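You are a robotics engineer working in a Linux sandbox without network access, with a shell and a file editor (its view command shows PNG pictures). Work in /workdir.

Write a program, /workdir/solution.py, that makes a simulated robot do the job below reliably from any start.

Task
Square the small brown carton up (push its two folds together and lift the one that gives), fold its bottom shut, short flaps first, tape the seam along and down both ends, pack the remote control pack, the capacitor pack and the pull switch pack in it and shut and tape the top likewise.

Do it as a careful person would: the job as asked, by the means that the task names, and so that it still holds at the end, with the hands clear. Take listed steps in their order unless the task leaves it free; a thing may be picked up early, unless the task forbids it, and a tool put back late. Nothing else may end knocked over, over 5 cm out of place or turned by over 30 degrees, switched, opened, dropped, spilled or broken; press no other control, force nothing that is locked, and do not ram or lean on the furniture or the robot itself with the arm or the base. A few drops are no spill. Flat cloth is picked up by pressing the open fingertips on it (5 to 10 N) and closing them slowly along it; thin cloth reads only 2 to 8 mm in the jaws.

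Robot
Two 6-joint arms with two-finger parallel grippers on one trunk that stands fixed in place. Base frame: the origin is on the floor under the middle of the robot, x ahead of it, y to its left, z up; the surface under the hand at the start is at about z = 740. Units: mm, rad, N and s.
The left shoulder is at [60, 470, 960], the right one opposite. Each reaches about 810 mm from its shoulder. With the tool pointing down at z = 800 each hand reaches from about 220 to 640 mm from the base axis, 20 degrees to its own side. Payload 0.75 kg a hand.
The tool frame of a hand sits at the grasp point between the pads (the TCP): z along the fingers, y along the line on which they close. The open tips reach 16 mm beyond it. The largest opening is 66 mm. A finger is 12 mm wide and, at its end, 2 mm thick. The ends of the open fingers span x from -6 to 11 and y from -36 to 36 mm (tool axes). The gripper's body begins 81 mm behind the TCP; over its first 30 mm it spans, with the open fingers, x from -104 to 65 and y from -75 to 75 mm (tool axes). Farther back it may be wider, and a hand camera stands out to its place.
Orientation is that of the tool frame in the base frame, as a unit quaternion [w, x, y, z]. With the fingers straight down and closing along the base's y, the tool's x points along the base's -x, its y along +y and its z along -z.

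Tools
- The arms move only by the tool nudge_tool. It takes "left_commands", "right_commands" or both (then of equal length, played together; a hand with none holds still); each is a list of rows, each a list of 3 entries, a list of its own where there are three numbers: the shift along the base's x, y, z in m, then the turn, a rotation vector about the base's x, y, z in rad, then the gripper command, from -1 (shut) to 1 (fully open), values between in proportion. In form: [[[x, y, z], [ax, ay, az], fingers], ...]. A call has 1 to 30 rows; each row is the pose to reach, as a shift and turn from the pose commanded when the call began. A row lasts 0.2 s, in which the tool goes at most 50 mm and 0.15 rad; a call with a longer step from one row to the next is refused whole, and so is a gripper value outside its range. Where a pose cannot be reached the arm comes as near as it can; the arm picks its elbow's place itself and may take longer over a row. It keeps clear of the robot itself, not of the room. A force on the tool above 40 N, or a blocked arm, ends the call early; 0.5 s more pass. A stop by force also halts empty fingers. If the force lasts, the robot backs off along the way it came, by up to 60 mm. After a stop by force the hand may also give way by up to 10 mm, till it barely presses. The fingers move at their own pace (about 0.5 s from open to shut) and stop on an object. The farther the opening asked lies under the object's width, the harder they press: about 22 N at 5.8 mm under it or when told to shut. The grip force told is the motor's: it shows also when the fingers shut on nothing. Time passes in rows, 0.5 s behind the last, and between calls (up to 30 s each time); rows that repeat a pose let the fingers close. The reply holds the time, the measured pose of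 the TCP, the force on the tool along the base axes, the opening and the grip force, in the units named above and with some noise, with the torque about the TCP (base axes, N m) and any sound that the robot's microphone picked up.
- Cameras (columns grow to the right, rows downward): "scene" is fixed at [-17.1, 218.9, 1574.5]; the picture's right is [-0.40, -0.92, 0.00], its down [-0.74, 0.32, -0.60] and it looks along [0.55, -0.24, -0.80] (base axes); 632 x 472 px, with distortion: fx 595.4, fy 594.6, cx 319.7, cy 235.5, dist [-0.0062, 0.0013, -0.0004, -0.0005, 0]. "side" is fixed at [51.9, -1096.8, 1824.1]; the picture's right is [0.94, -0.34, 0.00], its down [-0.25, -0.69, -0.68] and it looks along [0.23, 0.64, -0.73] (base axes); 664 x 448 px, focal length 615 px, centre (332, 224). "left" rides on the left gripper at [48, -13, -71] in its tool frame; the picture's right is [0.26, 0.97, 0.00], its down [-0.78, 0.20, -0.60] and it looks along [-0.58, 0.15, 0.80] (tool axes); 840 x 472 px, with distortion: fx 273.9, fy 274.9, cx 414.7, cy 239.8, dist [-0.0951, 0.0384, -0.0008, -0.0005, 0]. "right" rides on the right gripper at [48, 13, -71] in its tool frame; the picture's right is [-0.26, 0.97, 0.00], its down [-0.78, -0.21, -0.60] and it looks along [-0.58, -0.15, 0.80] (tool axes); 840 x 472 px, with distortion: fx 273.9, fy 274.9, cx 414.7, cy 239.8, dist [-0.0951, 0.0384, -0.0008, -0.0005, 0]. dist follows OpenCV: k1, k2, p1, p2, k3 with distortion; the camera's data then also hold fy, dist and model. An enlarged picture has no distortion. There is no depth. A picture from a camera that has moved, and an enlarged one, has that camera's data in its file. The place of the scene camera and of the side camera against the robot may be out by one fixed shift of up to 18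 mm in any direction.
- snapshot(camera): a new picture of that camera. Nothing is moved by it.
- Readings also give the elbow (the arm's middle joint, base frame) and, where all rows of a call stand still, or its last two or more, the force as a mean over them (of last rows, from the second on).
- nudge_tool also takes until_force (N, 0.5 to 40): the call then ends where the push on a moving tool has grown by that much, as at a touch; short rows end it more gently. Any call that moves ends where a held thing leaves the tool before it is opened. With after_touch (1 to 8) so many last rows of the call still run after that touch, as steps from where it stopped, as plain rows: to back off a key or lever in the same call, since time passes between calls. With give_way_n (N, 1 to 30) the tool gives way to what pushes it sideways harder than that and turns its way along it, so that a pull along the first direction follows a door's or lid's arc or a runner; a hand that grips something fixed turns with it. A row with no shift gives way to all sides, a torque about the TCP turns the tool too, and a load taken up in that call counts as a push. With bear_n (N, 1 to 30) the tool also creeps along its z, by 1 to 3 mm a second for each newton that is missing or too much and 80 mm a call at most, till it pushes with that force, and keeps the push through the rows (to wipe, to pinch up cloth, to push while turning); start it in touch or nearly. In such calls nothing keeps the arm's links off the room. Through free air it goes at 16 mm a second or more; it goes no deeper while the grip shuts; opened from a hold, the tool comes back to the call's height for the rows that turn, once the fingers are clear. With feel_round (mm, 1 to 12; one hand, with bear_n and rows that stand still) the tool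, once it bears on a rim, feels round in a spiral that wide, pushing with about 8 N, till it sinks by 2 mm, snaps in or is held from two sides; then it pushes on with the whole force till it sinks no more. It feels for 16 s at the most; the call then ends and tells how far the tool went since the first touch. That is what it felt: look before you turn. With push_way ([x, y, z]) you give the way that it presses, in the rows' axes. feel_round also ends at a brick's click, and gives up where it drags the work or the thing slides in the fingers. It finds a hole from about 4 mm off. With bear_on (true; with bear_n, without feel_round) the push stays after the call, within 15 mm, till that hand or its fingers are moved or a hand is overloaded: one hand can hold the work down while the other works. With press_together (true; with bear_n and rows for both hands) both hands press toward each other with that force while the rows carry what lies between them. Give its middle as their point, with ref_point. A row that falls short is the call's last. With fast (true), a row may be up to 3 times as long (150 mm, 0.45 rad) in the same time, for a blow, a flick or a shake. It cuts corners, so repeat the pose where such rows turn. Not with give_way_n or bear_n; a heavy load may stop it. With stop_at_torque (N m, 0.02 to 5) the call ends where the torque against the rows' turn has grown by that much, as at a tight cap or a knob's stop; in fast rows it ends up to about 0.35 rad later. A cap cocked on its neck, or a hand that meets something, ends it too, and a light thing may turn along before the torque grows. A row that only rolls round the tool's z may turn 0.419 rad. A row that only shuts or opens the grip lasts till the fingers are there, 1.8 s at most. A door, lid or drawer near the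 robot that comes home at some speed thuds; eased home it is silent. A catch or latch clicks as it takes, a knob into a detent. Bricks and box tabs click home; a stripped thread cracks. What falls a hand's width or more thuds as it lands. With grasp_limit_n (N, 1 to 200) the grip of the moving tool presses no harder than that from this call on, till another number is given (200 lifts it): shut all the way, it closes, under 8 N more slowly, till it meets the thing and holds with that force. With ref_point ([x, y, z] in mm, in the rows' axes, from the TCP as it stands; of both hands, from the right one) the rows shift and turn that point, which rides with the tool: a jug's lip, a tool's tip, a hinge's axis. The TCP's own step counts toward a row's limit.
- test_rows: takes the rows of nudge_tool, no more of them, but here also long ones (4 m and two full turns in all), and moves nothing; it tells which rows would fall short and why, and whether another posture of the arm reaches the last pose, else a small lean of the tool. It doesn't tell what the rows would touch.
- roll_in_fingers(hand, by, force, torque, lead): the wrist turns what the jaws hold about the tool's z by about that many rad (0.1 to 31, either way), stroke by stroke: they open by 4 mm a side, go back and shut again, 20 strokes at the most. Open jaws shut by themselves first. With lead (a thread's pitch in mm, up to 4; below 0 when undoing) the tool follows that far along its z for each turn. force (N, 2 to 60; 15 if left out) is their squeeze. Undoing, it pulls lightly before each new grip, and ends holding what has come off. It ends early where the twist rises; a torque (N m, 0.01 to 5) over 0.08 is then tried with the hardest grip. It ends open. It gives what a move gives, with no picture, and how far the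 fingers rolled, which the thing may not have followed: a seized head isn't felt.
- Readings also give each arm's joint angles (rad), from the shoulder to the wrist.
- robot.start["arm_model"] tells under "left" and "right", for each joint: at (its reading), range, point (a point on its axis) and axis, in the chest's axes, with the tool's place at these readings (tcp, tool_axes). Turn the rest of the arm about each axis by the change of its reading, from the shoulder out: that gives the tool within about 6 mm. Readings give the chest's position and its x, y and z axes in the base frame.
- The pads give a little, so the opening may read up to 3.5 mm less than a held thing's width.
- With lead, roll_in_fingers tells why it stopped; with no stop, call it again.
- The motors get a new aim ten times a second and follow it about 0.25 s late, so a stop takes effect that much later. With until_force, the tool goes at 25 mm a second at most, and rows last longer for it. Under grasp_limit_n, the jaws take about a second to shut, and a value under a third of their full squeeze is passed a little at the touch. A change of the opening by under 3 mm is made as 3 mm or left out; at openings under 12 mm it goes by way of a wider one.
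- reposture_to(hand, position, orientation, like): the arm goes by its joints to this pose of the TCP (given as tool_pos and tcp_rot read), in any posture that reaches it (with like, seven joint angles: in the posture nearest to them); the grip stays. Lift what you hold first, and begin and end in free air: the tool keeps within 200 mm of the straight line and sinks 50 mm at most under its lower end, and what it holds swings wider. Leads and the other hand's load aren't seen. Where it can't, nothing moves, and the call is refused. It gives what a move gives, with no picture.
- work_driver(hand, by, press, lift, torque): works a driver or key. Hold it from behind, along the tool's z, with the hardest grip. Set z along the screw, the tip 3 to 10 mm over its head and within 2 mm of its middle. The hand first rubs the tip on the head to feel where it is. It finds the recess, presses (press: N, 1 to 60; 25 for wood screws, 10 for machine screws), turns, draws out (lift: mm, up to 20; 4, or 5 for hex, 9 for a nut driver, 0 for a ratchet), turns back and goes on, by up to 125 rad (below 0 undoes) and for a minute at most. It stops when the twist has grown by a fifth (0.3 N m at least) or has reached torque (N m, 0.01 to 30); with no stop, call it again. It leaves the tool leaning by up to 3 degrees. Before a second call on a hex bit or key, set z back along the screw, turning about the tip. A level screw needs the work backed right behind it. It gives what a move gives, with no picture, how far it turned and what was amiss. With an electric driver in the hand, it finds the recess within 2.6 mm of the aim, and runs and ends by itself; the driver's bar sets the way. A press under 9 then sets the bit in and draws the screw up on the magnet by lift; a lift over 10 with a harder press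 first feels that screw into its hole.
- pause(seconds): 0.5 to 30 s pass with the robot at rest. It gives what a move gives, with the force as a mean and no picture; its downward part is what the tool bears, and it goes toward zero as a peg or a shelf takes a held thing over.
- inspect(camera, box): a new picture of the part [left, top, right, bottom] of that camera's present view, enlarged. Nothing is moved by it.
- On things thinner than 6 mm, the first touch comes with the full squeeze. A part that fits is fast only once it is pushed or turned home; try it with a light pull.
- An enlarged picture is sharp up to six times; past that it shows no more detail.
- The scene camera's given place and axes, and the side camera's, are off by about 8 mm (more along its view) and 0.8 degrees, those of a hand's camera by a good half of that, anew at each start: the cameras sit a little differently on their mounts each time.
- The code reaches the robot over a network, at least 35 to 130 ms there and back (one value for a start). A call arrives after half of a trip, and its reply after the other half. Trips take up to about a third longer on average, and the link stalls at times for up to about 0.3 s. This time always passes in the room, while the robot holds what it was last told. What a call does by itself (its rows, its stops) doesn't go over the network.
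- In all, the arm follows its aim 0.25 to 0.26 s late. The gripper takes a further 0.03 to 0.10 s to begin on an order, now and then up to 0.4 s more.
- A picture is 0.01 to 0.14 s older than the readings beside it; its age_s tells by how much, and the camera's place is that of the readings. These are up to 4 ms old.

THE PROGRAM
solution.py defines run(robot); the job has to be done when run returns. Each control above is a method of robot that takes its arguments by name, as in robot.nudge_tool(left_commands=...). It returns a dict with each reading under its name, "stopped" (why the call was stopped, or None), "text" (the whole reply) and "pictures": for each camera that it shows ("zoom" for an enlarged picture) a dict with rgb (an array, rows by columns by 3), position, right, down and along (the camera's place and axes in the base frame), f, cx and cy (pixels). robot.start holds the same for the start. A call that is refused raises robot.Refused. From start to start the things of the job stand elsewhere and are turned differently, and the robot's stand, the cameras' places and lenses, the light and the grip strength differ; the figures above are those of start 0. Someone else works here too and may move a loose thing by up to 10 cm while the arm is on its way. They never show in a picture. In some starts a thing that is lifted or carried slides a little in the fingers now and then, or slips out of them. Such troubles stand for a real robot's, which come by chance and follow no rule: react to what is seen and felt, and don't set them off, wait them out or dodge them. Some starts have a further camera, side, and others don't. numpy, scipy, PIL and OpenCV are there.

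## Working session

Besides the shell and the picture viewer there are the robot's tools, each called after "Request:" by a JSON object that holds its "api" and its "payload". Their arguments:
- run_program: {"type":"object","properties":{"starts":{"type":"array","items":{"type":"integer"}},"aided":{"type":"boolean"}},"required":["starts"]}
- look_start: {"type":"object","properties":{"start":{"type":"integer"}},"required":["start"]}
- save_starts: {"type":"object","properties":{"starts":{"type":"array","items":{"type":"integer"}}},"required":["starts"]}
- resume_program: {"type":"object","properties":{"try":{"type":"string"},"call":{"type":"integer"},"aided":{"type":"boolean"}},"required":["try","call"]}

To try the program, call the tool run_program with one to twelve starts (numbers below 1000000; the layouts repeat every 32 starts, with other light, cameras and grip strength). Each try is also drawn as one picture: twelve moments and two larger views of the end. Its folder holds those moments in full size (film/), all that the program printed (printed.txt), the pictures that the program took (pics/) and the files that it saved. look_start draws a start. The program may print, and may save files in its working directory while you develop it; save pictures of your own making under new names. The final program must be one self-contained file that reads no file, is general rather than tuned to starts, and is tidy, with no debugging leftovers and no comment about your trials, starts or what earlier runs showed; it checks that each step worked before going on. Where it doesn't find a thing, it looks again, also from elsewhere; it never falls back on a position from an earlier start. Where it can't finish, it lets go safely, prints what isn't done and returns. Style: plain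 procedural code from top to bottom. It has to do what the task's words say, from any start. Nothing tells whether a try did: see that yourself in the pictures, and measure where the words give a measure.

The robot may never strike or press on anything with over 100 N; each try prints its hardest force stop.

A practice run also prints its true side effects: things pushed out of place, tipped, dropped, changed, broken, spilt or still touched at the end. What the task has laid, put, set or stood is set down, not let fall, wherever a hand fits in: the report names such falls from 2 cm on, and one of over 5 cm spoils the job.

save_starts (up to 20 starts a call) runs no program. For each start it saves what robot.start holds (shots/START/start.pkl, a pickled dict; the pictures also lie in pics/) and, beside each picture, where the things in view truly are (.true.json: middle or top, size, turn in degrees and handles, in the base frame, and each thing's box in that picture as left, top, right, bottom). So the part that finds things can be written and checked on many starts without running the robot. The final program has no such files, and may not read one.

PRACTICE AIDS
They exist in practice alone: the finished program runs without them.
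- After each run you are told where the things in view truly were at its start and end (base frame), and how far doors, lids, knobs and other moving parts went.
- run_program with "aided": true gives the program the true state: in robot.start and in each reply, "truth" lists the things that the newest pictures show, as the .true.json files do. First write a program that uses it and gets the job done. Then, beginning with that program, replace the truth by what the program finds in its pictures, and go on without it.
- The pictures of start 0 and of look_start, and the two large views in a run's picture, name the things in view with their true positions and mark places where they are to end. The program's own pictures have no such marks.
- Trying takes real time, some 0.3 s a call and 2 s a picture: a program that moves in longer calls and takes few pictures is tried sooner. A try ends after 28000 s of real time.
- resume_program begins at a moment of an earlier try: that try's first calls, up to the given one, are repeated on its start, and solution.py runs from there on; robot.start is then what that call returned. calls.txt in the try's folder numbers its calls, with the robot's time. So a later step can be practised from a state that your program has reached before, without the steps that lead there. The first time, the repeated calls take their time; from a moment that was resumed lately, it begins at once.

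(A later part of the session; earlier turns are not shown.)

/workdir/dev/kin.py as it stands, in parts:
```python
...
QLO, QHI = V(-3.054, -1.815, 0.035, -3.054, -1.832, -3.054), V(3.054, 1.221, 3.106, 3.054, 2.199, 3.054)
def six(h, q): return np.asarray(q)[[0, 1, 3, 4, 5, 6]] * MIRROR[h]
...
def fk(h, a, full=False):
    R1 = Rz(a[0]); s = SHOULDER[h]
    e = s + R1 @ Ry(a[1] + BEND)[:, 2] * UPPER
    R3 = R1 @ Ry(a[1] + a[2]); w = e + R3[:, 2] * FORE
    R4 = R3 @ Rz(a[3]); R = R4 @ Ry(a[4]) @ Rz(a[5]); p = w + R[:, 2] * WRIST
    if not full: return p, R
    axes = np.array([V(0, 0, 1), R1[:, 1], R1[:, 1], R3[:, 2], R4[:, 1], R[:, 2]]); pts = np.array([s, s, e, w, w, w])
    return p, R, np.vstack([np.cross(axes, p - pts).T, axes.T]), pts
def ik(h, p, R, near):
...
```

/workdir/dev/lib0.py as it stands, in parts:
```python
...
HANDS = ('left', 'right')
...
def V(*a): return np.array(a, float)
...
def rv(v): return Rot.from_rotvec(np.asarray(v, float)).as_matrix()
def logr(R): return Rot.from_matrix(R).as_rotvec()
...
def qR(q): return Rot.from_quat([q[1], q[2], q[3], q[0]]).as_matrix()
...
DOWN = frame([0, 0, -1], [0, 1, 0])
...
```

View /workdir/view/a.png

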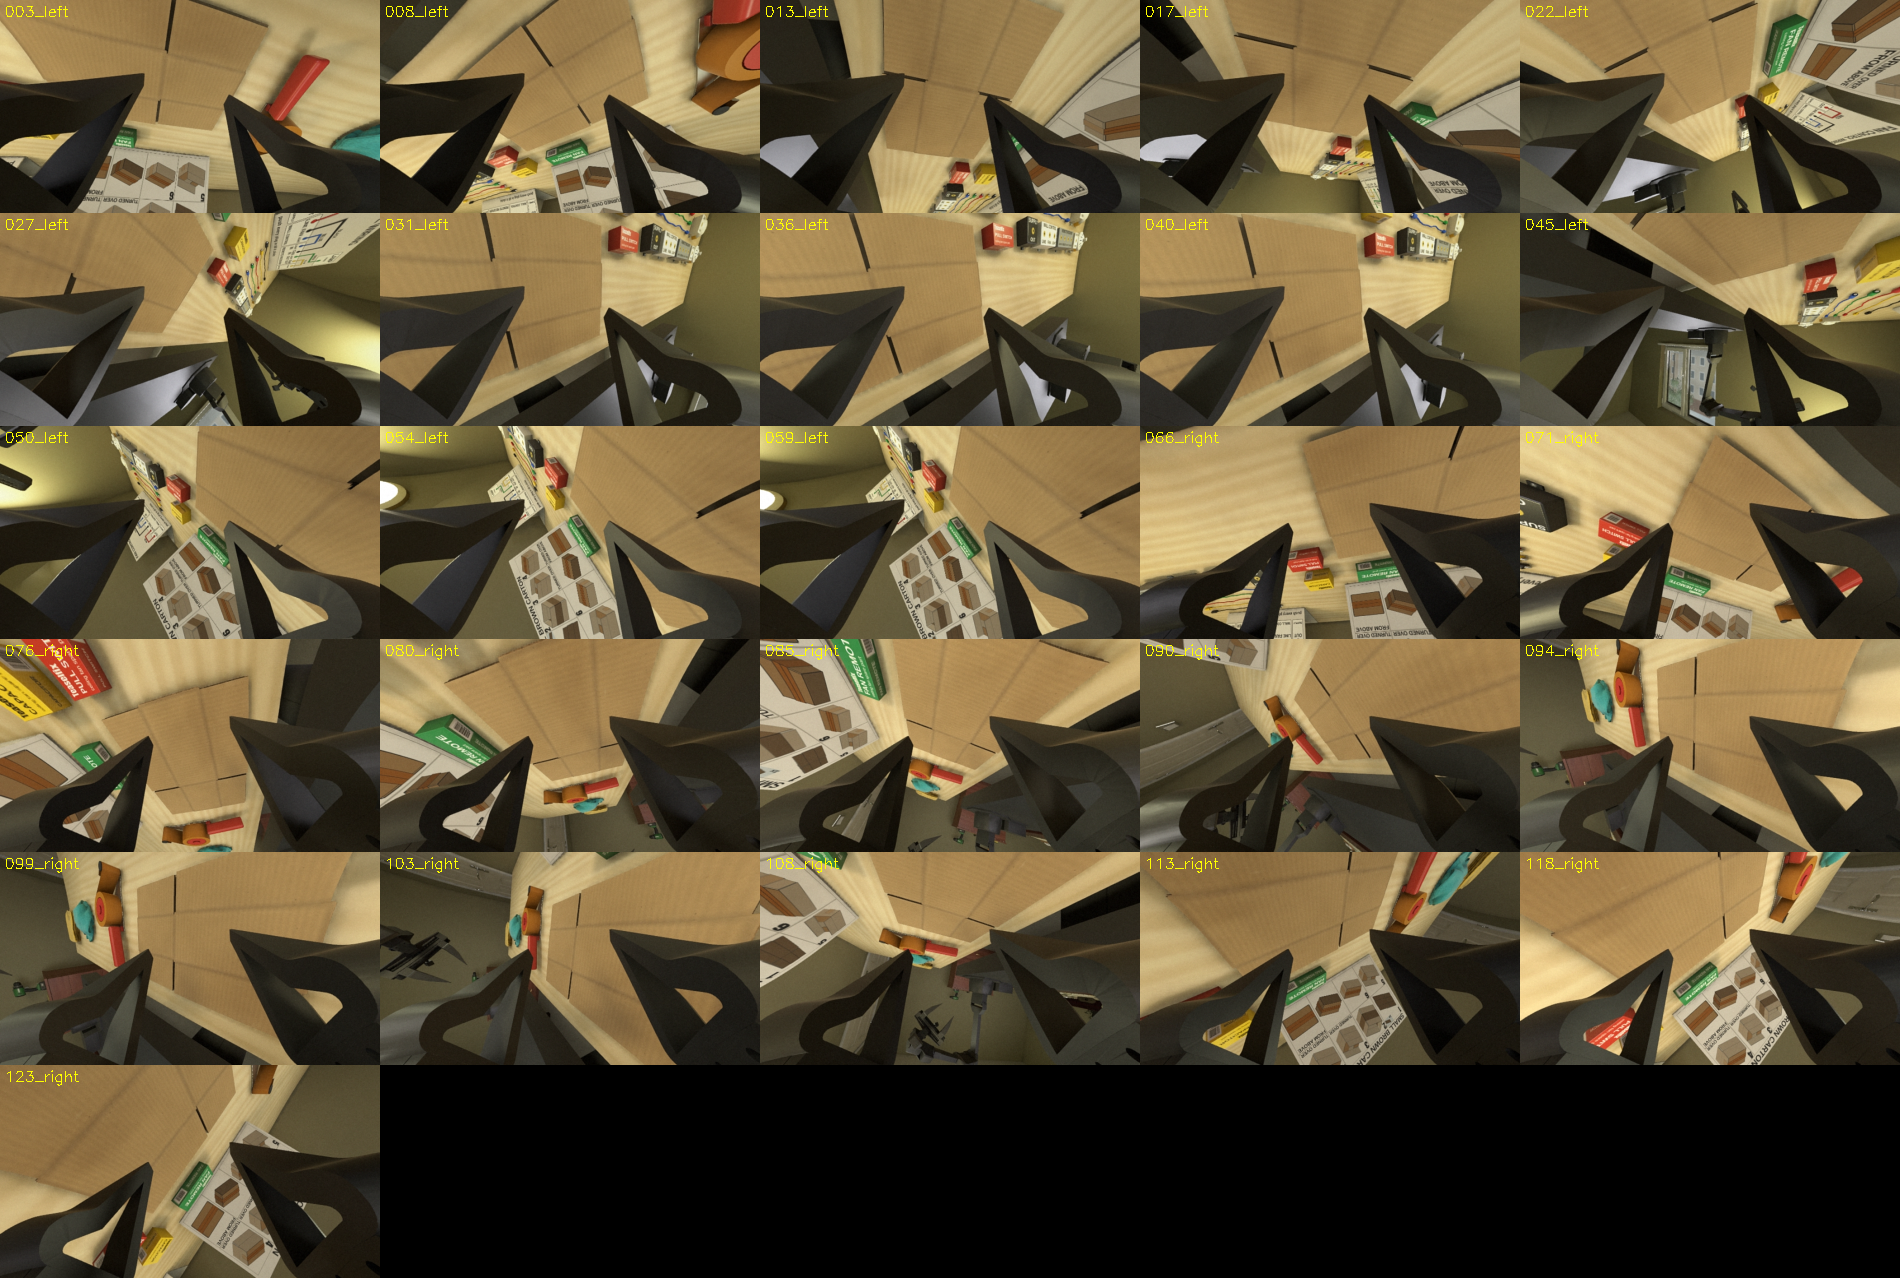

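```bash
cd /workdir; cat > tools/env.py <<'E'
import os, sys, pickle, builtins
os.chdir('/tmp')
exec(open('/workdir/dev/lib0.py').read()); exec(open('/workdir/dev/kin.py').read())
os.chdir('/workdir')
print = builtins.print
np.set_printoptions(precision=2, suppress=True, linewidth=200)
E
cat > /tmp/t.py <<'E'
exec(open('/workdir/tools/env.py').read())
for run in ('009_start24','009_start25'):
  D=pickle.load(open(f'runs/{run}/d.pkl','rb'))
  for hh in HANDS:
    prev=None; E=[];DQ=[];FE=[];TAU=[]
    for d in D:
        h=d['h']; r=d['r']
        if h!=hh: continue
        a=six(h,r[h+'_joint angles']); p,R,J,_=fk(h,a,True)
        FE.append(np.r_[p-r[h+'_tool_pos'], np.degrees(logr(R@qR(r[h+'_tcp_rot']).T))])
        ac,_=ik(h,d['cp'],d['cR'],a)
        if prev is not None and np.all(ac>QLO+.1) and np.all(ac<QHI-.1) and np.abs(a-ac).max()<0.06:
            E.append(a-ac); DQ.append(a-prev); TAU.append(J.T@np.r_[np.array(r[h+'_force'])/1000,r[h+'_moment']]*V(1,1,1,1,1,1))
        prev=a
    E=np.array(E);DQ=np.array(DQ);TAU=np.array(TAU)
    print(run,hh,'fk err max',np.abs(FE).max(0),len(E))
    for j in range(6):
        up=DQ[:,j]>0.01; dn=DQ[:,j]<-0.01
        k=np.polyfit(E[:,j],TAU[:,j],1)
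        print('  j',j,'up %.1f+-%.1f dn %.1f+-%.1f mrad'%(1e3*E[up,j].mean(),1e3*E[up,j].std(),1e3*E[dn,j].mean(),1e3*E[dn,j].std()),'kp %.1f off %.2f res %.2f'%(k[0],k[1],np.std(TAU[:,j]-np.polyval(k,E[:,j]))))
E
python3 /tmp/t.py
```

```text
009_start24 left fk err max [0.77 0.46 0.87 0.15 0.26 0.24] 14
  j 0 up 5.5+-3.7 dn 8.6+-4.0 mrad kp -31.8 off 0.21 res 0.30
  j 1 up -13.8+-4.2 dn 19.9+-7.3 mrad kp 3.7 off 0.28 res 0.58
  j 2 up -8.5+-10.4 dn 13.6+-10.6 mrad kp 80.6 off -0.13 res 1.07
  j 3 up -21.4+-10.0 dn -6.0+-10.4 mrad kp 2.9 off 0.02 res 0.09
  j 4 up 9.3+-17.2 dn 30.0+-15.3 mrad kp -23.1 off 0.51 res 0.88
  j 5 up 12.8+-10.2 dn 24.1+-10.1 mrad kp -0.9 off 0.01 res 0.02
009_start24 right fk err max [0.85 0.57 1.03 0.16 0.19 0.21] 14
  j 0 up -7.1+-4.9 dn -8.8+-3.5 mrad kp 25.3 off 0.15 res 0.26
  j 1 up -14.3+-9.2 dn 18.9+-6.3 mrad kp 1.7 off 0.17 res 0.61
  j 2 up -9.6+-14.5 dn 12.4+-16.3 mrad kp 47.4 off -0.06 res 1.54
  j 3 up -1.0+-8.1 dn 23.3+-5.5 mrad kp 0.7 off -0.02 res 0.12
  j 4 up 15.1+-20.6 dn 30.8+-20.9 mrad kp -4.6 off 0.04 res 0.94
  j 5 up -28.6+-4.3 dn -8.7+-7.6 mrad kp -1.7 off -0.02 res 0.03
009_start25 left fk err max [0.86 0.64 0.87 0.13 0.18 0.19] 14
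  j 0 up 6.2+-4.6 dn 8.0+-5.4 mrad kp 11.8 off -0.02 res 0.35
  j 1 up -8.1+-4.3 dn 22.5+-4.2 mrad kp 16.8 off 0.31 res 0.54
  j 2 up -17.3+-7.8 dn 0.8+-10.6 mrad kp 73.8 off 0.75 res 1.01
  j 3 up -23.1+-12.7 dn -8.3+-12.0 mrad kp -0.3 off 0.03 res 0.12
  j 4 up 10.4+-15.9 dn 32.8+-14.6 mrad kp -17.7 off 0.50 res 0.86
  j 5 up 10.9+-10.7 dn 22.7+-15.8 mrad kp -0.8 off 0.01 res 0.03
009_start25 right fk err max [0.73 0.73 1.01 0.19 0.2  0.18] 14
  j 0 up -8.9+-1.3 dn -6.0+-4.5 mrad kp -4.4 off -0.18 res 0.20
  j 1 up -8.0+-7.8 dn 21.4+-4.4 mrad kp 11.3 off 0.12 res 0.55
  j 2 up -13.1+-10.0 dn 6.4+-10.4 mrad kp 70.2 off 0.25 res 1.33
  j 3 up -1.5+-8.8 dn 24.9+-5.4 mrad kp 2.1 off -0.07 res 0.12
  j 4 up 16.1+-17.7 dn 29.3+-18.0 mrad kp -2.5 off -0.08 res 0.92
  j 5 up -29.1+-1.8 dn -6.7+-8.8 mrad kp -1.6 off -0.01 res 0.03
```

```bash
cd /workdir; cat > /tmp/t.py <<'E'
exec(open('/workdir/tools/env.py').read())
from scipy.optimize import least_squares
for run in ('009_start24','009_start25'):
  D=pickle.load(open(f'runs/{run}/d.pkl','rb')); s0=pickle.load(open(f'shots/{run[-2:]}/start.pkl','rb'))
  for hh in HANDS:
    R0=qR(s0[hh+'_tcp_rot'])
    def ev(x):
        prev=None; E=[];DQ=[];TAU=[]
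        for d in D:
            h=d['h']; r=d['r']
            if h!=hh: continue
            a=six(h,r[h+'_joint angles']); p,R,J,_=fk(h,a,True)
            ac,_=ik(h,d['cp']+x[:3],d['cR']@R0.T@DOWN,a)
            a0,_=ik(h,d['cp'],d['cR'],a)
            if prev is not None and np.all(a0>QLO+.1) and np.all(a0<QHI-.1) and np.abs(a-a0).max()<0.06 and abs(a[4])>0.25:
                E.append(a-ac); DQ.append(a-prev); TAU.append(J.T@np.r_[np.array(r[h+'_force'])/1000,r[h+'_moment']])
            prev=a
        return np.array(E),np.array(DQ),np.array(TAU)
    def res(x):
        E,DQ,_=ev(x); return ((E+np.sign(DQ)*x[3:9])*(np.abs(DQ)>0.01)).ravel()*1000
    x=least_squares(res,np.zeros(9),loss='soft_l1',x_scale=[1]*3+[.001]*6).x
    E,DQ,TAU=ev(x)
    print(run,hh,'off',x[:3],'dead',x[3:]*1000,'res',res(x).reshape(-1,6).std(0))
    print('    kp',[round(np.polyfit(E[:,j],TAU[:,j],1)[0],1) for j in range(6)])
    if run[-1]=='4' and hh=='left': print(np.c_[E*1000,DQ*100].round(0))
E
python3 /tmp/t.py
```

```text
009_start24 left off [0.69 0.9  5.91] dead [ 1.52 16.25  9.32  3.19 11.65  2.86] res [2.05 8.   6.6  6.15 5.84 4.45]
    kp [np.float64(-17.3), np.float64(4.4), np.float64(119.2), np.float64(-0.4), np.float64(-56.2), np.float64(-0.2)]
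[[ -2.  26.   0.   8.   3.  -2.   6.  -1.   6.  -9.  -5.   7.]
 [ -0.  10.  18.  -8.  -1.  10.  -7.  -0.  -1.  10.   5. -11.]
 [ -4.   4.   9.   1.  10.   2.   1.   2.  -3.  -2.  -0.  83.]
 [  0.   1.  13.  -4.  -4.   8.  -2.   1.   0.   2.   1.  -1.]
 [ -3.   7.  11.  -1.  -1.   7.   3.   0.  -1.  -9.   2.  -1.]
 [ -8.   2.  -4.   2.  13.  -3.   7.   3.   0.   7.  -6.  88.]
 [  1.  16.  -6.   3.  13.  12.  -7.   0.   3.  -3.  -3.  -6.]
 [ -1.  -9.  35.  -2. -12.  -2.   8.  15. -25.   7.  22.   1.]
 [ -3.  34.  -8.  12.  16.  -3.  10.  -9.  29. -39. -49.  38.]
 [  2.  29.   9.  -9.  12.  12.  -6.  -0.   0.   5.  -5.  -3.]
 [  1.   5.  11.   3.  -2.   4.   4.   0.  -3.  -5.   6.   4.]
 [  2.  32.  -6.  -1.  12.   2.  -4. -18.  21.   9. -30.  44.]
 [ -3.  27.  -5.  22.   3.  -9.   6.  -1.   1. -16.   3.  20.]
 [ -2.   9.  14.  -2.  13.   0.  -9.   0.  -3.  25.  -6. -25.]]
009_start24 right off [ 0.92 -1.54  6.85] dead [-0.02 15.69  7.28  7.41  5.51  1.45] res [2.54 8.02 6.83 2.13 6.2  2.66]
    kp [np.float64(49.0), np.float64(0.5), np.float64(121.1), np.float64(2.3), np.float64(-37.2), np.float64(-3.5)]
009_start25 left off [2.96 0.09 5.52] dead [0.35 4.27 7.71 4.71 6.46 2.36] res [3.23 9.04 4.73 5.96 4.64 6.06]
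    kp [np.float64(19.9), np.float64(19.3), np.float64(130.6), np.float64(-1.3), np.float64(-45.0), np.float64(-2.0)]
009_start25 right off [ 0.62 -0.92  6.83] dead [ 1.17 13.81  7.75  7.76  5.85  1.78] res [1.53 9.4  2.09 2.47 3.61 3.82]
    kp [np.float64(-0.1), np.float64(10.3), np.float64(174.0), np.float64(3.2), np.float64(-63.3), np.float64(-3.4)]
```

```bash
cd /workdir; cat > dev/cam.py <<'E'
def project(cam, P):
    d = np.asarray(P, float) - cam['position']
    z = np.maximum(d @ cam['along'], 1.0); x, y = d @ cam['right'] / z, d @ cam['down'] / z
    if 'dist' in cam:
        k1, k2, p1, p2, _ = cam['dist']; r2 = np.minimum(x * x + y * y, 4.5); s = 1 + k1 * r2 + k2 * r2 * r2
        x, y = x * s + 2 * p1 * x * y + p2 * (r2 + 2 * x * x), y * s + p1 * (r2 + 2 * y * y) + 2 * p2 * x * y
    return np.stack([cam['cx'] + cam['f'] * x, cam['cy'] + cam.get('fy', cam['f']) * y], -1)
def moved(cam, dp, dR, about):
    c = dict(cam); c['position'] = about + dR @ (cam['position'] - about) + dp
    for k in ('right', 'down', 'along'): c[k] = dR @ cam[k]
    return c
def sample(img, uv):
    uv = np.asarray(uv, np.float32); sh = uv.shape[:-1]; uv = uv.reshape(-1, 2); n = len(uv)
    pad = -n % 512; uv = np.vstack([uv, np.zeros((pad, 2), np.float32)]).reshape(-1, 512, 2)
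    o = cv2.remap(img, uv[..., 0], uv[..., 1], cv2.INTER_LINEAR, borderMode=cv2.BORDER_REPLICATE)
    return o.reshape((-1,) + img.shape[2:])[:n].reshape(sh + img.shape[2:])
def ortho(cam, x0, x1, y0, y1, z, res=1.0):
    X, Y = np.meshgrid(np.arange(x1, x0, -res), np.arange(y1, y0, -res), indexing='ij')
    return sample(cam['rgb'], project(cam, np.stack([X, Y, np.full_like(X, z)], -1)))
E
sed -i "s#exec(open('/workdir/dev/kin.py').read())#exec(open('/workdir/dev/kin.py').read()); exec(open('/workdir/dev/cam.py').read())#" tools/env.py
cat >> tools/env.py <<'E'
import json, glob
def loadpic(f):
    c = json.load(open(f[:-4] + '.json')); c = {k: (np.array(v, float) if isinstance(v, list) else v) for k, v in c.items()}
    c['rgb'] = cv2.imread(f)[:, :, ::-1].copy(); return c
def shot(s):
    d = pickle.load(open(f'/workdir/shots/{s}/start.pkl', 'rb')); T = {}
    for f in glob.glob(f'/workdir/shots/{s}/pics/*.true.json'):
        for t in json.load(open(f))['things']: T[t['name'].replace('small brown carton', 'c').replace(' flap', '')] = t
    return d, T
def show(im, name='a'): cv2.imwrite(f'/workdir/view/{name}.png', np.ascontiguousarray(im[:, :, ::-1] if im.ndim == 3 else im))
E
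cat > /tmp/t.py <<'E'
exec(open('/workdir/tools/env.py').read())
for s in range(0,32,2):
    d,T=shot(s); o=[]
    for cn in ('scene','side','left'):
        cam=d['pictures'][cn]; t=T['c back wall']; c=V(*t['centre']); g=np.stack(np.meshgrid(np.linspace(-60,60,9),np.linspace(-60,60,9),[0]),-1).reshape(-1,3)
        a=sample(cam['rgb'],project(cam,c+g)).astype(float); a=a[a.sum(1)>200]
        g=np.stack(np.meshgrid(np.linspace(270,650,20),np.linspace(-400,450,20),[740]),-1).reshape(-1,3)
        b=sample(cam['rgb'],project(cam,g)).astype(float); b=b[(b[:,1]>100)&(b[:,0]<1.22*b[:,1])&(b[:,0]>b[:,1])]
        ma,mb=np.median(a,0),np.median(b,0)
        o.append(f"{ma.astype(int)} {ma[0]/ma[1]:.2f} {ma[1]/ma[2]:.2f}|{mb.astype(int)} {mb[0]/mb[1]:.2f} {mb[1]/mb[2]:.2f}")
    print(s,' || '.join(o))
c=loadpic('runs/003_start4/pics/005_zoom.png'); g=loadpic('runs/004_start4/pics/004_left.png')
a=ortho(c,270,570,-210,210,751,0.5)
show(a)
E
python3 /tmp/t.py 2>/dev/null
```

```text
0 [144 116  74] 1.24 1.57|[175 160 114] 1.09 1.40 || [173 145  90] 1.19 1.61|[191 176 125] 1.09 1.41 || [147 124  79] 1.18 1.58|[173 162 120] 1.06 1.35
2 [136 102  60] 1.33 1.70|[178 156 103] 1.14 1.51 || [173 137  84] 1.26 1.63|[222 196 134] 1.13 1.46 || [152 116  68] 1.31 1.71|[203 176 119] 1.15 1.48
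4 [150 124  75] 1.21 1.65|[174 162 107] 1.07 1.51 || [157 131  81] 1.20 1.62|[184 171 113] 1.08 1.52 || [175 142  84] 1.23 1.70|[215 195 133] 1.10 1.47
6 [147 114  67] 1.29 1.70|[195 170 121] 1.15 1.40 || [138 109  63] 1.27 1.73|[180 161 107] 1.12 1.50 || [164 125  71] 1.31 1.76|[218 186 127] 1.17 1.46
8 [159 130  76] 1.22 1.71|[192 172 116] 1.12 1.48 || [187 149  88] 1.26 1.69|[229 203 139] 1.13 1.46 || [205 162  97] 1.27 1.67|[233 207 144] 1.13 1.44
10 [192 152  90] 1.26 1.69|[251 223 155] 1.13 1.44 || [195 154  93] 1.27 1.66|[246 225 160] 1.09 1.41 || [182 144  85] 1.26 1.69|[223 210 148] 1.06 1.42
12 [142 111  62] 1.28 1.79|[173 152  96] 1.14 1.58 || [154 114  61] 1.35 1.87|[183 152  93] 1.20 1.63 || [157 116  62] 1.35 1.87|[197 164 104] 1.20 1.58
14 [165 129  74] 1.28 1.74|[207 180 117] 1.15 1.54 || [141 111  66] 1.27 1.68|[181 160 107] 1.13 1.50 || [174 136  78] 1.28 1.74|[212 181 116] 1.17 1.56
16 [159 128  77] 1.24 1.66|[203 179 122] 1.13 1.47 || [192 154  91] 1.25 1.69|[239 214 145] 1.12 1.48 || [220 182 111] 1.21 1.64|[245 224 152] 1.09 1.48
18 [198 158  97] 1.25 1.63|[246 222 159] 1.11 1.40 || [191 158  99] 1.21 1.60|[236 216 151] 1.09 1.43 || [146 114  70] 1.28 1.63|[179 162 118] 1.10 1.37
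20 [156 136  87] 1.15 1.56|[171 162 116] 1.05 1.40 || [128 103  62] 1.24 1.66|[169 149  98] 1.13 1.52 || [240 196 124] 1.22 1.58|[250 230 170] 1.09 1.35
22 [165 133  77] 1.24 1.73|[205 183 121] 1.12 1.51 || [166 130  75] 1.28 1.73|[207 179 118] 1.16 1.52 || [183 149  85] 1.23 1.75|[215 199 133] 1.08 1.49
24 [168 132  78] 1.27 1.69|[209 185 124] 1.13 1.49 || [196 157  93] 1.25 1.69|[244 215 141] 1.13 1.52 || [147 124  74] 1.19 1.66|[162 150 106] 1.08 1.42
26 [160 128  75] 1.25 1.71|[203 182 121] 1.12 1.50 || [155 124  72] 1.25 1.72|[200 178 115] 1.13 1.54 || [131 106  61] 1.24 1.74|[174 158 110] 1.10 1.44
28 [152 123  70] 1.24 1.76|[193 172 112] 1.12 1.54 || [159 129  74] 1.23 1.74|[205 184 119] 1.11 1.54 || [178 143  81] 1.24 1.77|[226 200 135] 1.13 1.49
30 [182 148  85] 1.23 1.74|[215 191 125] 1.13 1.53 || [149 123  70] 1.21 1.76|[181 164 106] 1.10 1.55 || [167 135  78] 1.24 1.73|[210 185 127] 1.14 1.46
```

View /workdir/view/a.png

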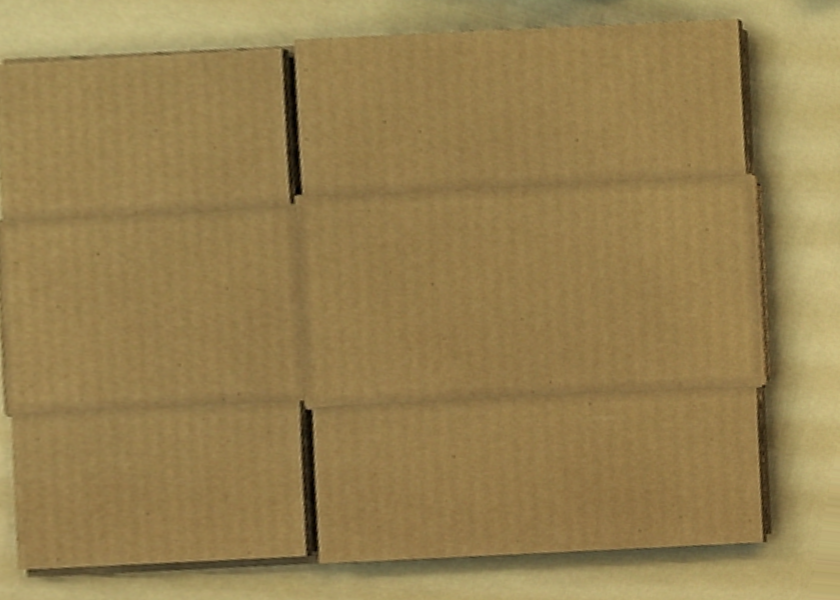

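```bash
cd /workdir; cat > /tmp/t.py <<'E'
exec(open('/workdir/tools/env.py').read())
from scipy.optimize import least_squares
# outline, layout 24: (x,y,z) segments, normal outward
segs=[((251,-142,752),(251,72,752),(-1,0)),((505,-142,752),(505,72,752),(1,0)),((255,78,751),(255,222,747),(-1,0)),((501,78,751),(501,222,747),(1,0)),
((253,-142.5,750),(325,-142.5,750),(0,-1)),((331,-145,750),(425,-145,750),(0,-1)),((431,-142.5,750),(503,-142.5,750),(0,-1)),
((255,222,746),(325,222,746),(0,1)),((331,225,746),(425,225,746),(0,1)),((431,222,746),(501,222,746),(0,1))]
P=[];N=[]
for a,b,n in segs:
    a,b=V(*a),V(*b); k=int(np.linalg.norm(b-a)/5)
    for t in np.linspace(.03,.97,k): P.append(a+(b-a)*t); N.append(V(*n,0))
nE=len(P)
for x0,x1 in ((256,324),(432,500)):
    for x in np.linspace(x0,x1,25): P.append(V(x,75,750)); N.append(V(0,1,0))
P=np.array(P);N=np.array(N)
out={}; vis=[]
for run in ('009_start24','009_start25'):
  D=pickle.load(open(f'runs/{run}/d.pkl','rb'))
  for d in D:
    if d['pic'] is None: continue
    cam=d['pic']; h=d['h']; tcp=np.array(d['r'][h+'_tool_pos']); R=qR(d['r'][h+'_tcp_rot'])
    im=cv2.GaussianBlur(cam['rgb'].astype(np.float32),(0,0),0.8)+4
    F=np.log(im[...,0]/im[...,2])+np.log(im[...,0]/im[...,1]); L=np.log(im.sum(2))
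    dark=cv2.dilate(cv2.morphologyEx((im[...,0]<95).astype(np.uint8),cv2.MORPH_OPEN,np.ones((11,11))),np.ones((7,7))).astype(np.float32)
    x=np.zeros(6); cm=lambda x: moved(cam,x[:3],rv(np.radians(x[3:])),tcp)
    for rad in (28,20,12,6,4,3):
        c=cm(x); uv=project(c,P); n=project(c,P+N)-uv; t=project(c,P+np.cross(N,V(0,0,1)))-uv; t/=np.linalg.norm(t,axis=1)[:,None]
        n=n-t*(n*t).sum(1)[:,None]; n/=np.linalg.norm(n,axis=1)[:,None]
        s=np.arange(-rad,rad+.1,.5); q=uv[:,None]+n[:,None]*s[None,:,None]; nn=n[:,None]
        sc=sample(F,q-2*nn)-sample(F,q+2*nn)
        sl=0.5*(sample(L,q-7*nn)+sample(L,q+7*nn))-(sample(L,q-nn)+sample(L,q)+sample(L,q+nn))/3
        sc[nE:]=sl[nE:]*.5
        sc[(sample(dark,q)>0)|(q[...,0]<4)|(q[...,0]>836)|(q[...,1]<4)|(q[...,1]>468)]=0
        k=sc.argmax(1); ok=(sc.max(1)>0.12)&((P-c['position'])@c['along']>30); tg=q[np.arange(len(P)),k]
        f=lambda x: np.r_[((project(cm(x),P[ok])-tg[ok])*n[ok]).sum(1), x[:3]/8, x[3:]/4]
        r=least_squares(f,x,loss='cauchy',f_scale=max(1,rad/6)); x=r.x
    sd=np.sqrt(np.diag(np.linalg.inv(r.jac.T@r.jac)))
    a=six(h,d['r'][h+'_joint angles'])
    out.setdefault((run,h),[]).append((a,x,r.jac.T@r.jac))
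    print(run[-2:],h[0],'q',a,'dp',x[:3].round(1),'rot(tool)',(R.T@x[3:]).round(1),'n',ok.sum(),'med %.1f'%np.median(np.abs(r.fun)),'sd %.1f'%sd[:3].max())
pickle.dump(out,open('/tmp/cal.pkl','wb'))
E
python3 /tmp/t.py | cut -c1-150
```

```text
24 l q [-0.94  0.36  1.59 -0.    1.18 -0.95] dp [ 4.1 -0.3 -0.2] rot(tool) [ 1.2  0.6 -3.2] n 170 med 0.0 sd 0.5
24 l q [-0.95  0.37  1.61 -0.01  1.18 -0.15] dp [ 0.8 -1.  -1. ] rot(tool) [ 1.8 -0.5 -3.2] n 199 med 0.5 sd 0.7
24 l q [-0.87  0.41  1.6  -0.02  1.15  0.72] dp [-0.4 -1.7 -0.5] rot(tool) [ 1.4 -1.2 -3.2] n 158 med 0.5 sd 0.8
24 l q [-0.75  0.47  1.67 -0.36  0.84  1.04] dp [-0.6  0.7  2.9] rot(tool) [ 0.5 -1.1 -3.7] n 154 med 0.5 sd 0.8
24 l q [-0.8   0.29  1.85 -0.27  0.55  1.49] dp [-0.2  2.5  2.3] rot(tool) [ 0.5 -0.8 -3.8] n 166 med 0.0 sd 0.9
24 l q [-0.85  0.29  1.93 -0.72  0.23  2.43] dp [-0.7  2.9  4.1] rot(tool) [ 1.1  0.6 -3.7] n 96 med 0.0 sd 2.0
24 l q [-0.85  0.33  1.93 -0.67  0.21  3.07] dp [2.6 4.7 0.4] rot(tool) [ 0.9 -0.4 -3.9] n 163 med 0.5 sd 0.9
24 l q [-0.88  0.33  1.94 -0.56  0.18  3.05] dp [2.5 4.9 0.2] rot(tool) [ 1.  -0.4 -3.9] n 180 med 0.5 sd 0.9
24 l q [-0.86  0.33  1.93 -0.58  0.18  3.05] dp [ 2.5  4.8 -0.1] rot(tool) [ 0.9 -0.4 -4. ] n 191 med 0.5 sd 0.8
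24 l q [-0.62  0.65  1.38 -0.88  1.27  2.16] dp [1.9 2.  5.9] rot(tool) [-0.5 -1.1 -3.2] n 99 med 0.1 sd 2.6
24 l q [-0.88  0.31  2.08 -2.24  0.34  1.32] dp [ 1.5 -0.4  1.2] rot(tool) [-0.9 -2.6 -3.2] n 81 med 0.0 sd 7.5
24 l q [-0.98  0.3   2.17 -3.04  0.38  1.87] dp [ 5.9  0.9 -1.1] rot(tool) [-0.7 -2.3 -3.3] n 72 med 0.1 sd 5.7
24 l q [-0.99  0.31  2.15 -3.06  0.33  1.91] dp [ 5.8  1.2 -2. ] rot(tool) [-0.6 -2.1 -3.3] n 73 med 0.1 sd 5.7
24 r q [0.95 0.35 1.63 0.   1.16 0.94] dp [-2.5  2.4 -2.5] rot(tool) [-1.5  0.3  0.7] n 107 med 0.5 sd 0.5
24 r q [0.94 0.39 1.59 0.02 1.18 0.15] dp [-6.3  1.2 -6.1] rot(tool) [-0.9 -1.7  0.8] n 170 med 0.5 sd 2.5
24 r q [ 0.86  0.41  1.59  0.02  1.15 -0.72] dp [-4.4  2.2 -2.3] rot(tool) [-0.3 -1.6  1. ] n 236 med 0.5 sd 0.9
24 r q [ 0.75  0.44  1.68  0.36  0.85 -1.04] dp [1.6 0.7 0.9] rot(tool) [-0.1 -1.5  1.5] n 181 med 0.5 sd 0.9
24 r q [ 0.8   0.29  1.85  0.26  0.56 -1.48] dp [ 1.9 -1.3  0.2] rot(tool) [ 0.5 -0.7  1.7] n 210 med 0.5 sd 1.0
24 r q [ 0.85  0.29  1.92  0.68  0.23 -2.38] dp [ 6.1 -7.9 -1. ] rot(tool) [0.6 0.4 1.7] n 171 med 0.1 sd 1.4
24 r q [ 0.88  0.32  1.96  0.63  0.16 -3.04] dp [ 5.7 -8.3  0.2] rot(tool) [-0.3  1.   1.7] n 196 med 0.1 sd 0.6
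24 r q [ 0.91  0.35  1.97  0.55  0.06 -2.94] dp [ 5.2 -8.9  0. ] rot(tool) [-0.4  1.1  1.6] n 195 med 0.2 sd 0.6
24 r q [ 0.81  0.39  2.19 -0.36 -0.57 -2.  ] dp [ 7.5 -6.   1.5] rot(tool) [-0.6  1.5  1.3] n 226 med 0.5 sd 0.9
24 r q [ 0.66  0.4   1.81 -2.13 -0.74  0.93] dp [-1.7 -7.   2.2] rot(tool) [ 0.4 -1.5  1.3] n 199 med 0.0 sd 0.7
24 r q [ 0.85  0.3   1.97 -2.3  -0.37  3.05] dp [ 7.1 -4.3 -4. ] rot(tool) [-1.6  0.9  1.5] n 142 med 0.1 sd 1.2
24 r q [ 0.9   0.31  2.01 -2.1  -0.22  3.06] dp [ 8.9 -5.  -4.2] rot(tool) [-1.3  1.2  1.6] n 138 med 0.4 sd 1.8
24 r q [ 0.9   0.33  2.01 -1.78 -0.13  3.08] dp [ 1.9 -4.6 -3.3] rot(tool) [-0.9  0.   1.3] n 126 med 0.3 sd 1.4
25 l q [-0.95  0.39  1.59  0.01  1.18 -0.95] dp [ 2.8 -4.  -2.6] rot(tool) [-1.1 -3.   0.6] n 163 med 0.1 sd 0.5
25 l q [-0.95  0.37  1.61 -0.01  1.17 -0.16] dp [ 0.5 -4.2 -3.8] rot(tool) [-3.4 -1.9  0.6] n 200 med 0.5 sd 0.8
25 l q [-0.86  0.41  1.59 -0.02  1.15  0.71] dp [ 4.2 -4.6 -2.6] rot(tool) [-2.7  1.4  1. ] n 167 med 0.5 sd 0.7
25 l q [-0.75  0.47  1.66 -0.36  0.83  1.04] dp [-2.3 -4.  -3.8] rot(tool) [-1.7  1.9  1.6] n 152 med 0.4 sd 0.7
25 l q [-0.8   0.29  1.84 -0.27  0.56  1.49] dp [-1.4 -7.7 -0.3] rot(tool) [-0.4  1.2  2.1] n 170 med 0.2 sd 0.9
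25 l q [-0.85  0.29  1.92 -0.72  0.24  2.43] dp [-7.6 -7.8  0.3] rot(tool) [-0.3  0.   2.3] n 88 med 0.1 sd 2.5
25 l q [-0.85  0.34  1.93 -0.68  0.23  3.08] dp [ -6.3 -12.6   0.7] rot(tool) [ 0.3 -0.3  2.4] n 158 med 0.5 sd 1.0
25 l q [-0.88  0.33  1.93 -0.56  0.19  3.04] dp [ -6.9 -13.3   1. ] rot(tool) [-0.  -0.2  2.5] n 179 med 0.5 sd 0.9
25 l q [-0.85  0.34  1.92 -0.61  0.18  3.08] dp [ -7.  -13.3   0.4] rot(tool) [-0.1 -0.1  2.4] n 197 med 0.5 sd 0.8
25 l q [-0.62  0.65  1.36 -0.88  1.27  2.15] dp [-6.  -2.  -9.1] rot(tool) [2.2 2.9 0.2] n 111 med 0.0 sd 2.0
25 l q [-0.89  0.31  2.07 -2.26  0.34  1.34] dp [ 0.  -8.  -8.7] rot(tool) [1.6 3.2 1.7] n 63 med 0.2 sd 7.5
25 l q [-0.98  0.3   2.17 -3.07  0.37  1.89] dp [-21.6  41.3 -13.4] rot(tool) [ 9.2  4.3 -1.8] n 79 med 0.5 sd 4.9
25 l q [-0.99  0.31  2.14 -3.06  0.33  1.91] dp [32.1 71.  -0.3] rot(tool) [11.5 16.  -1.6] n 84 med 0.3 sd 2.2
25 r q [0.95 0.36 1.61 0.   1.17 0.95] dp [-3.5 -1.1 -0.6] rot(tool) [1.7 0.2 0.7] n 98 med 0.5 sd 0.5
25 r q [0.94 0.4  1.58 0.02 1.18 0.15] dp [-5.2 -4.1 -4.2] rot(tool) [1.9 0.2 0.8] n 175 med 0.5 sd 2.4
25 r q [ 0.86  0.42  1.59  0.02  1.15 -0.72] dp [-1.1 -2.9 -1. ] rot(tool) [0.5 1.3 0.8] n 231 med 0.5 sd 0.8
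25 r q [ 0.75  0.44  1.68  0.36  0.84 -1.04] dp [ 0.8 -3.1 -1.4] rot(tool) [-0.6  1.   0.6] n 192 med 0.5 sd 0.8
25 r q [ 0.81  0.29  1.84  0.26  0.56 -1.48] dp [ 2.9 -2.6 -2. ] rot(tool) [-0.9  0.4  0.6] n 203 med 0.5 sd 1.1
25 r q [ 0.85  0.29  1.93  0.69  0.23 -2.4 ] dp [ 4.  -3.  -2.2] rot(tool) [-0.3 -1.1  0.5] n 169 med 0.0 sd 1.3
25 r q [ 0.88  0.32  1.96  0.64  0.16 -3.05] dp [ 2.8 -0.3  0.3] rot(tool) [ 0.4 -1.2  0.5] n 199 med 0.3 sd 0.7
25 r q [ 0.91  0.35  1.97  0.61  0.06 -2.99] dp [ 4.2  1.4 -0.7] rot(tool) [ 0.4 -1.5  0.7] n 195 med 0.5 sd 0.8
25 r q [ 0.81  0.4   2.19 -0.37 -0.59 -2.  ] dp [ 5.1 -4.2 -1.9] rot(tool) [-0.4 -0.4  0.6] n 219 med 0.0 sd 0.5
25 r q [ 0.66  0.4   1.81 -2.12 -0.73  0.92] dp [10.1 -5.4 -2.4] rot(tool) [1.4 0.8 0.4] n 199 med 0.0 sd 0.6
25 r q [ 0.86  0.31  1.96 -2.32 -0.36  3.06] dp [ 8.6  0.2 -3.5] rot(tool) [-0.1 -1.1  0.6] n 137 med 0.4 sd 1.5
25 r q [ 0.9   0.32  2.01 -2.12 -0.21  3.08] dp [10.  -0.3 -3.4] rot(tool) [-0.3 -0.6  0.5] n 130 med 0.0 sd 1.8
25 r q [ 0.9   0.34  2.   -1.77 -0.12  3.06] dp [ 4.2 -0.2 -4.3] rot(tool) [-0.3 -1.4 -0.1] n 119 med 0.3 sd 2.6
```

```bash
cd /workdir; cat > /tmp/t2.py <<'E'
exec(open('/workdir/tools/env.py').read())
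from scipy.optimize import least_squares
out=pickle.load(open('/tmp/cal.pkl','rb'))
for key,L in out.items():
    h=key[1]; L=[l for l in L if np.abs(l[1]).max()<15]
    def pred(x,a):
        p,R,J,pts=fk(h,a,True)
        com=p-R[:,2]*120-R[:,0]*15
        tq=np.array([J[3:,j]@np.cross(com-pts[j],V(0,0,-1)) for j in range(6)])
        dq=np.radians(x[:6]).copy()
        if len(x)>12: dq[3:]+=np.radians(x[12:15])*np.tanh(tq[3:]/8)+np.radians(x[15:18])*tq[3:]/100
        p2,R2=fk(h,a+dq); cpos=V(48,-13 if h=='left' else 13,-71)
        dR=R2@rv(np.radians(x[9:12]))@R.T
        return np.r_[p2+R2@(cpos+x[6:9])-dR@R@cpos-p,np.degrees(logr(dR))]
    for n in (12,18):
        def res(x):
            o=[]
            for a,e,H in L:
                C=np.linalg.inv(H)+np.diag([1,1,1,.04,.04,.04]); o.append(np.linalg.solve(np.linalg.cholesky(C),pred(x,a)-e))
            return np.r_[np.concatenate(o),x/np.r_[[1,1,1,3,3,3],[4]*3,[.5]*3,[1]*6][:n]]
        r=least_squares(res,np.zeros(n),loss='soft_l1'); x=r.x
        E=np.array([pred(x,a)-e for a,e,H in L])
        print(key,'dq',x[:6],'cam',x[6:12],x[12:]); print('    rms',np.sqrt((E**2).mean(0)),'cost %.0f'%r.cost)
E
python3 /tmp/t2.py
```

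```text
('009_start24', 'left') dq [ 0.66 -0.04  0.23 -1.24 -0.19 -2.05] cam [-1.75  0.38 -0.98  0.73 -0.48 -0.05] []
    rms [2.06 2.89 1.53 0.44 0.41 0.46] cost 19
('009_start24', 'left') dq [ 0.67 -0.05  0.2  -1.24 -0.13 -2.06] cam [-1.52  0.31 -0.75  0.73 -0.49 -0.05] [ 0.05 -0.08 -0.16  0.02  0.35  0.03]
    rms [2.06 2.76 1.53 0.42 0.36 0.48] cost 18
('009_start24', 'right') dq [-0.8  -0.47  0.72  1.87 -0.85 -0.7 ] cam [-0.55  1.05  1.67 -0.21 -0.1  -0.03] []
    rms [3.45 1.99 2.39 0.38 0.59 0.33] cost 40
('009_start24', 'right') dq [-0.76 -0.42  0.68  1.82 -0.81 -0.68] cam [-0.33  0.99  1.34 -0.22 -0.06 -0.03] [-0.04 -0.11  0.06 -0.27  0.11  0.02]
    rms [3.45 2.04 2.36 0.38 0.59 0.36] cost 39
('009_start25', 'left') dq [-1.59  0.45 -0.71  3.54 -0.46 -2.19] cam [ 0.39  1.81  1.49  0.17 -0.07 -0.07] []
    rms [3.83 1.52 1.57 0.35 0.38 0.42] cost 21
('009_start25', 'left') dq [-1.57  0.38 -0.72  3.51 -0.42 -2.17] cam [ 0.39  1.66  2.06  0.16 -0.09 -0.07] [ 0.07 -0.03 -0.17  0.18  0.38 -0.01]
    rms [3.68 1.52 1.63 0.38 0.42 0.42] cost 20
('009_start25', 'right') dq [-0.11  0.71 -0.85 -0.31  1.27  0.74] cam [ 3.4   0.29 -1.38  0.41  0.03  0.03] []
    rms [2.58 1.83 2.15 0.32 0.51 0.29] cost 34
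('009_start25', 'right') dq [-0.08  0.81 -0.91 -0.35  1.3   0.75] cam [ 3.55  0.29 -1.95  0.39  0.05  0.03] [-0.13  0.01  0.08  0.17 -0.33 -0.02]
    rms [2.57 1.77 2.14 0.31 0.52 0.32] cost 33
```

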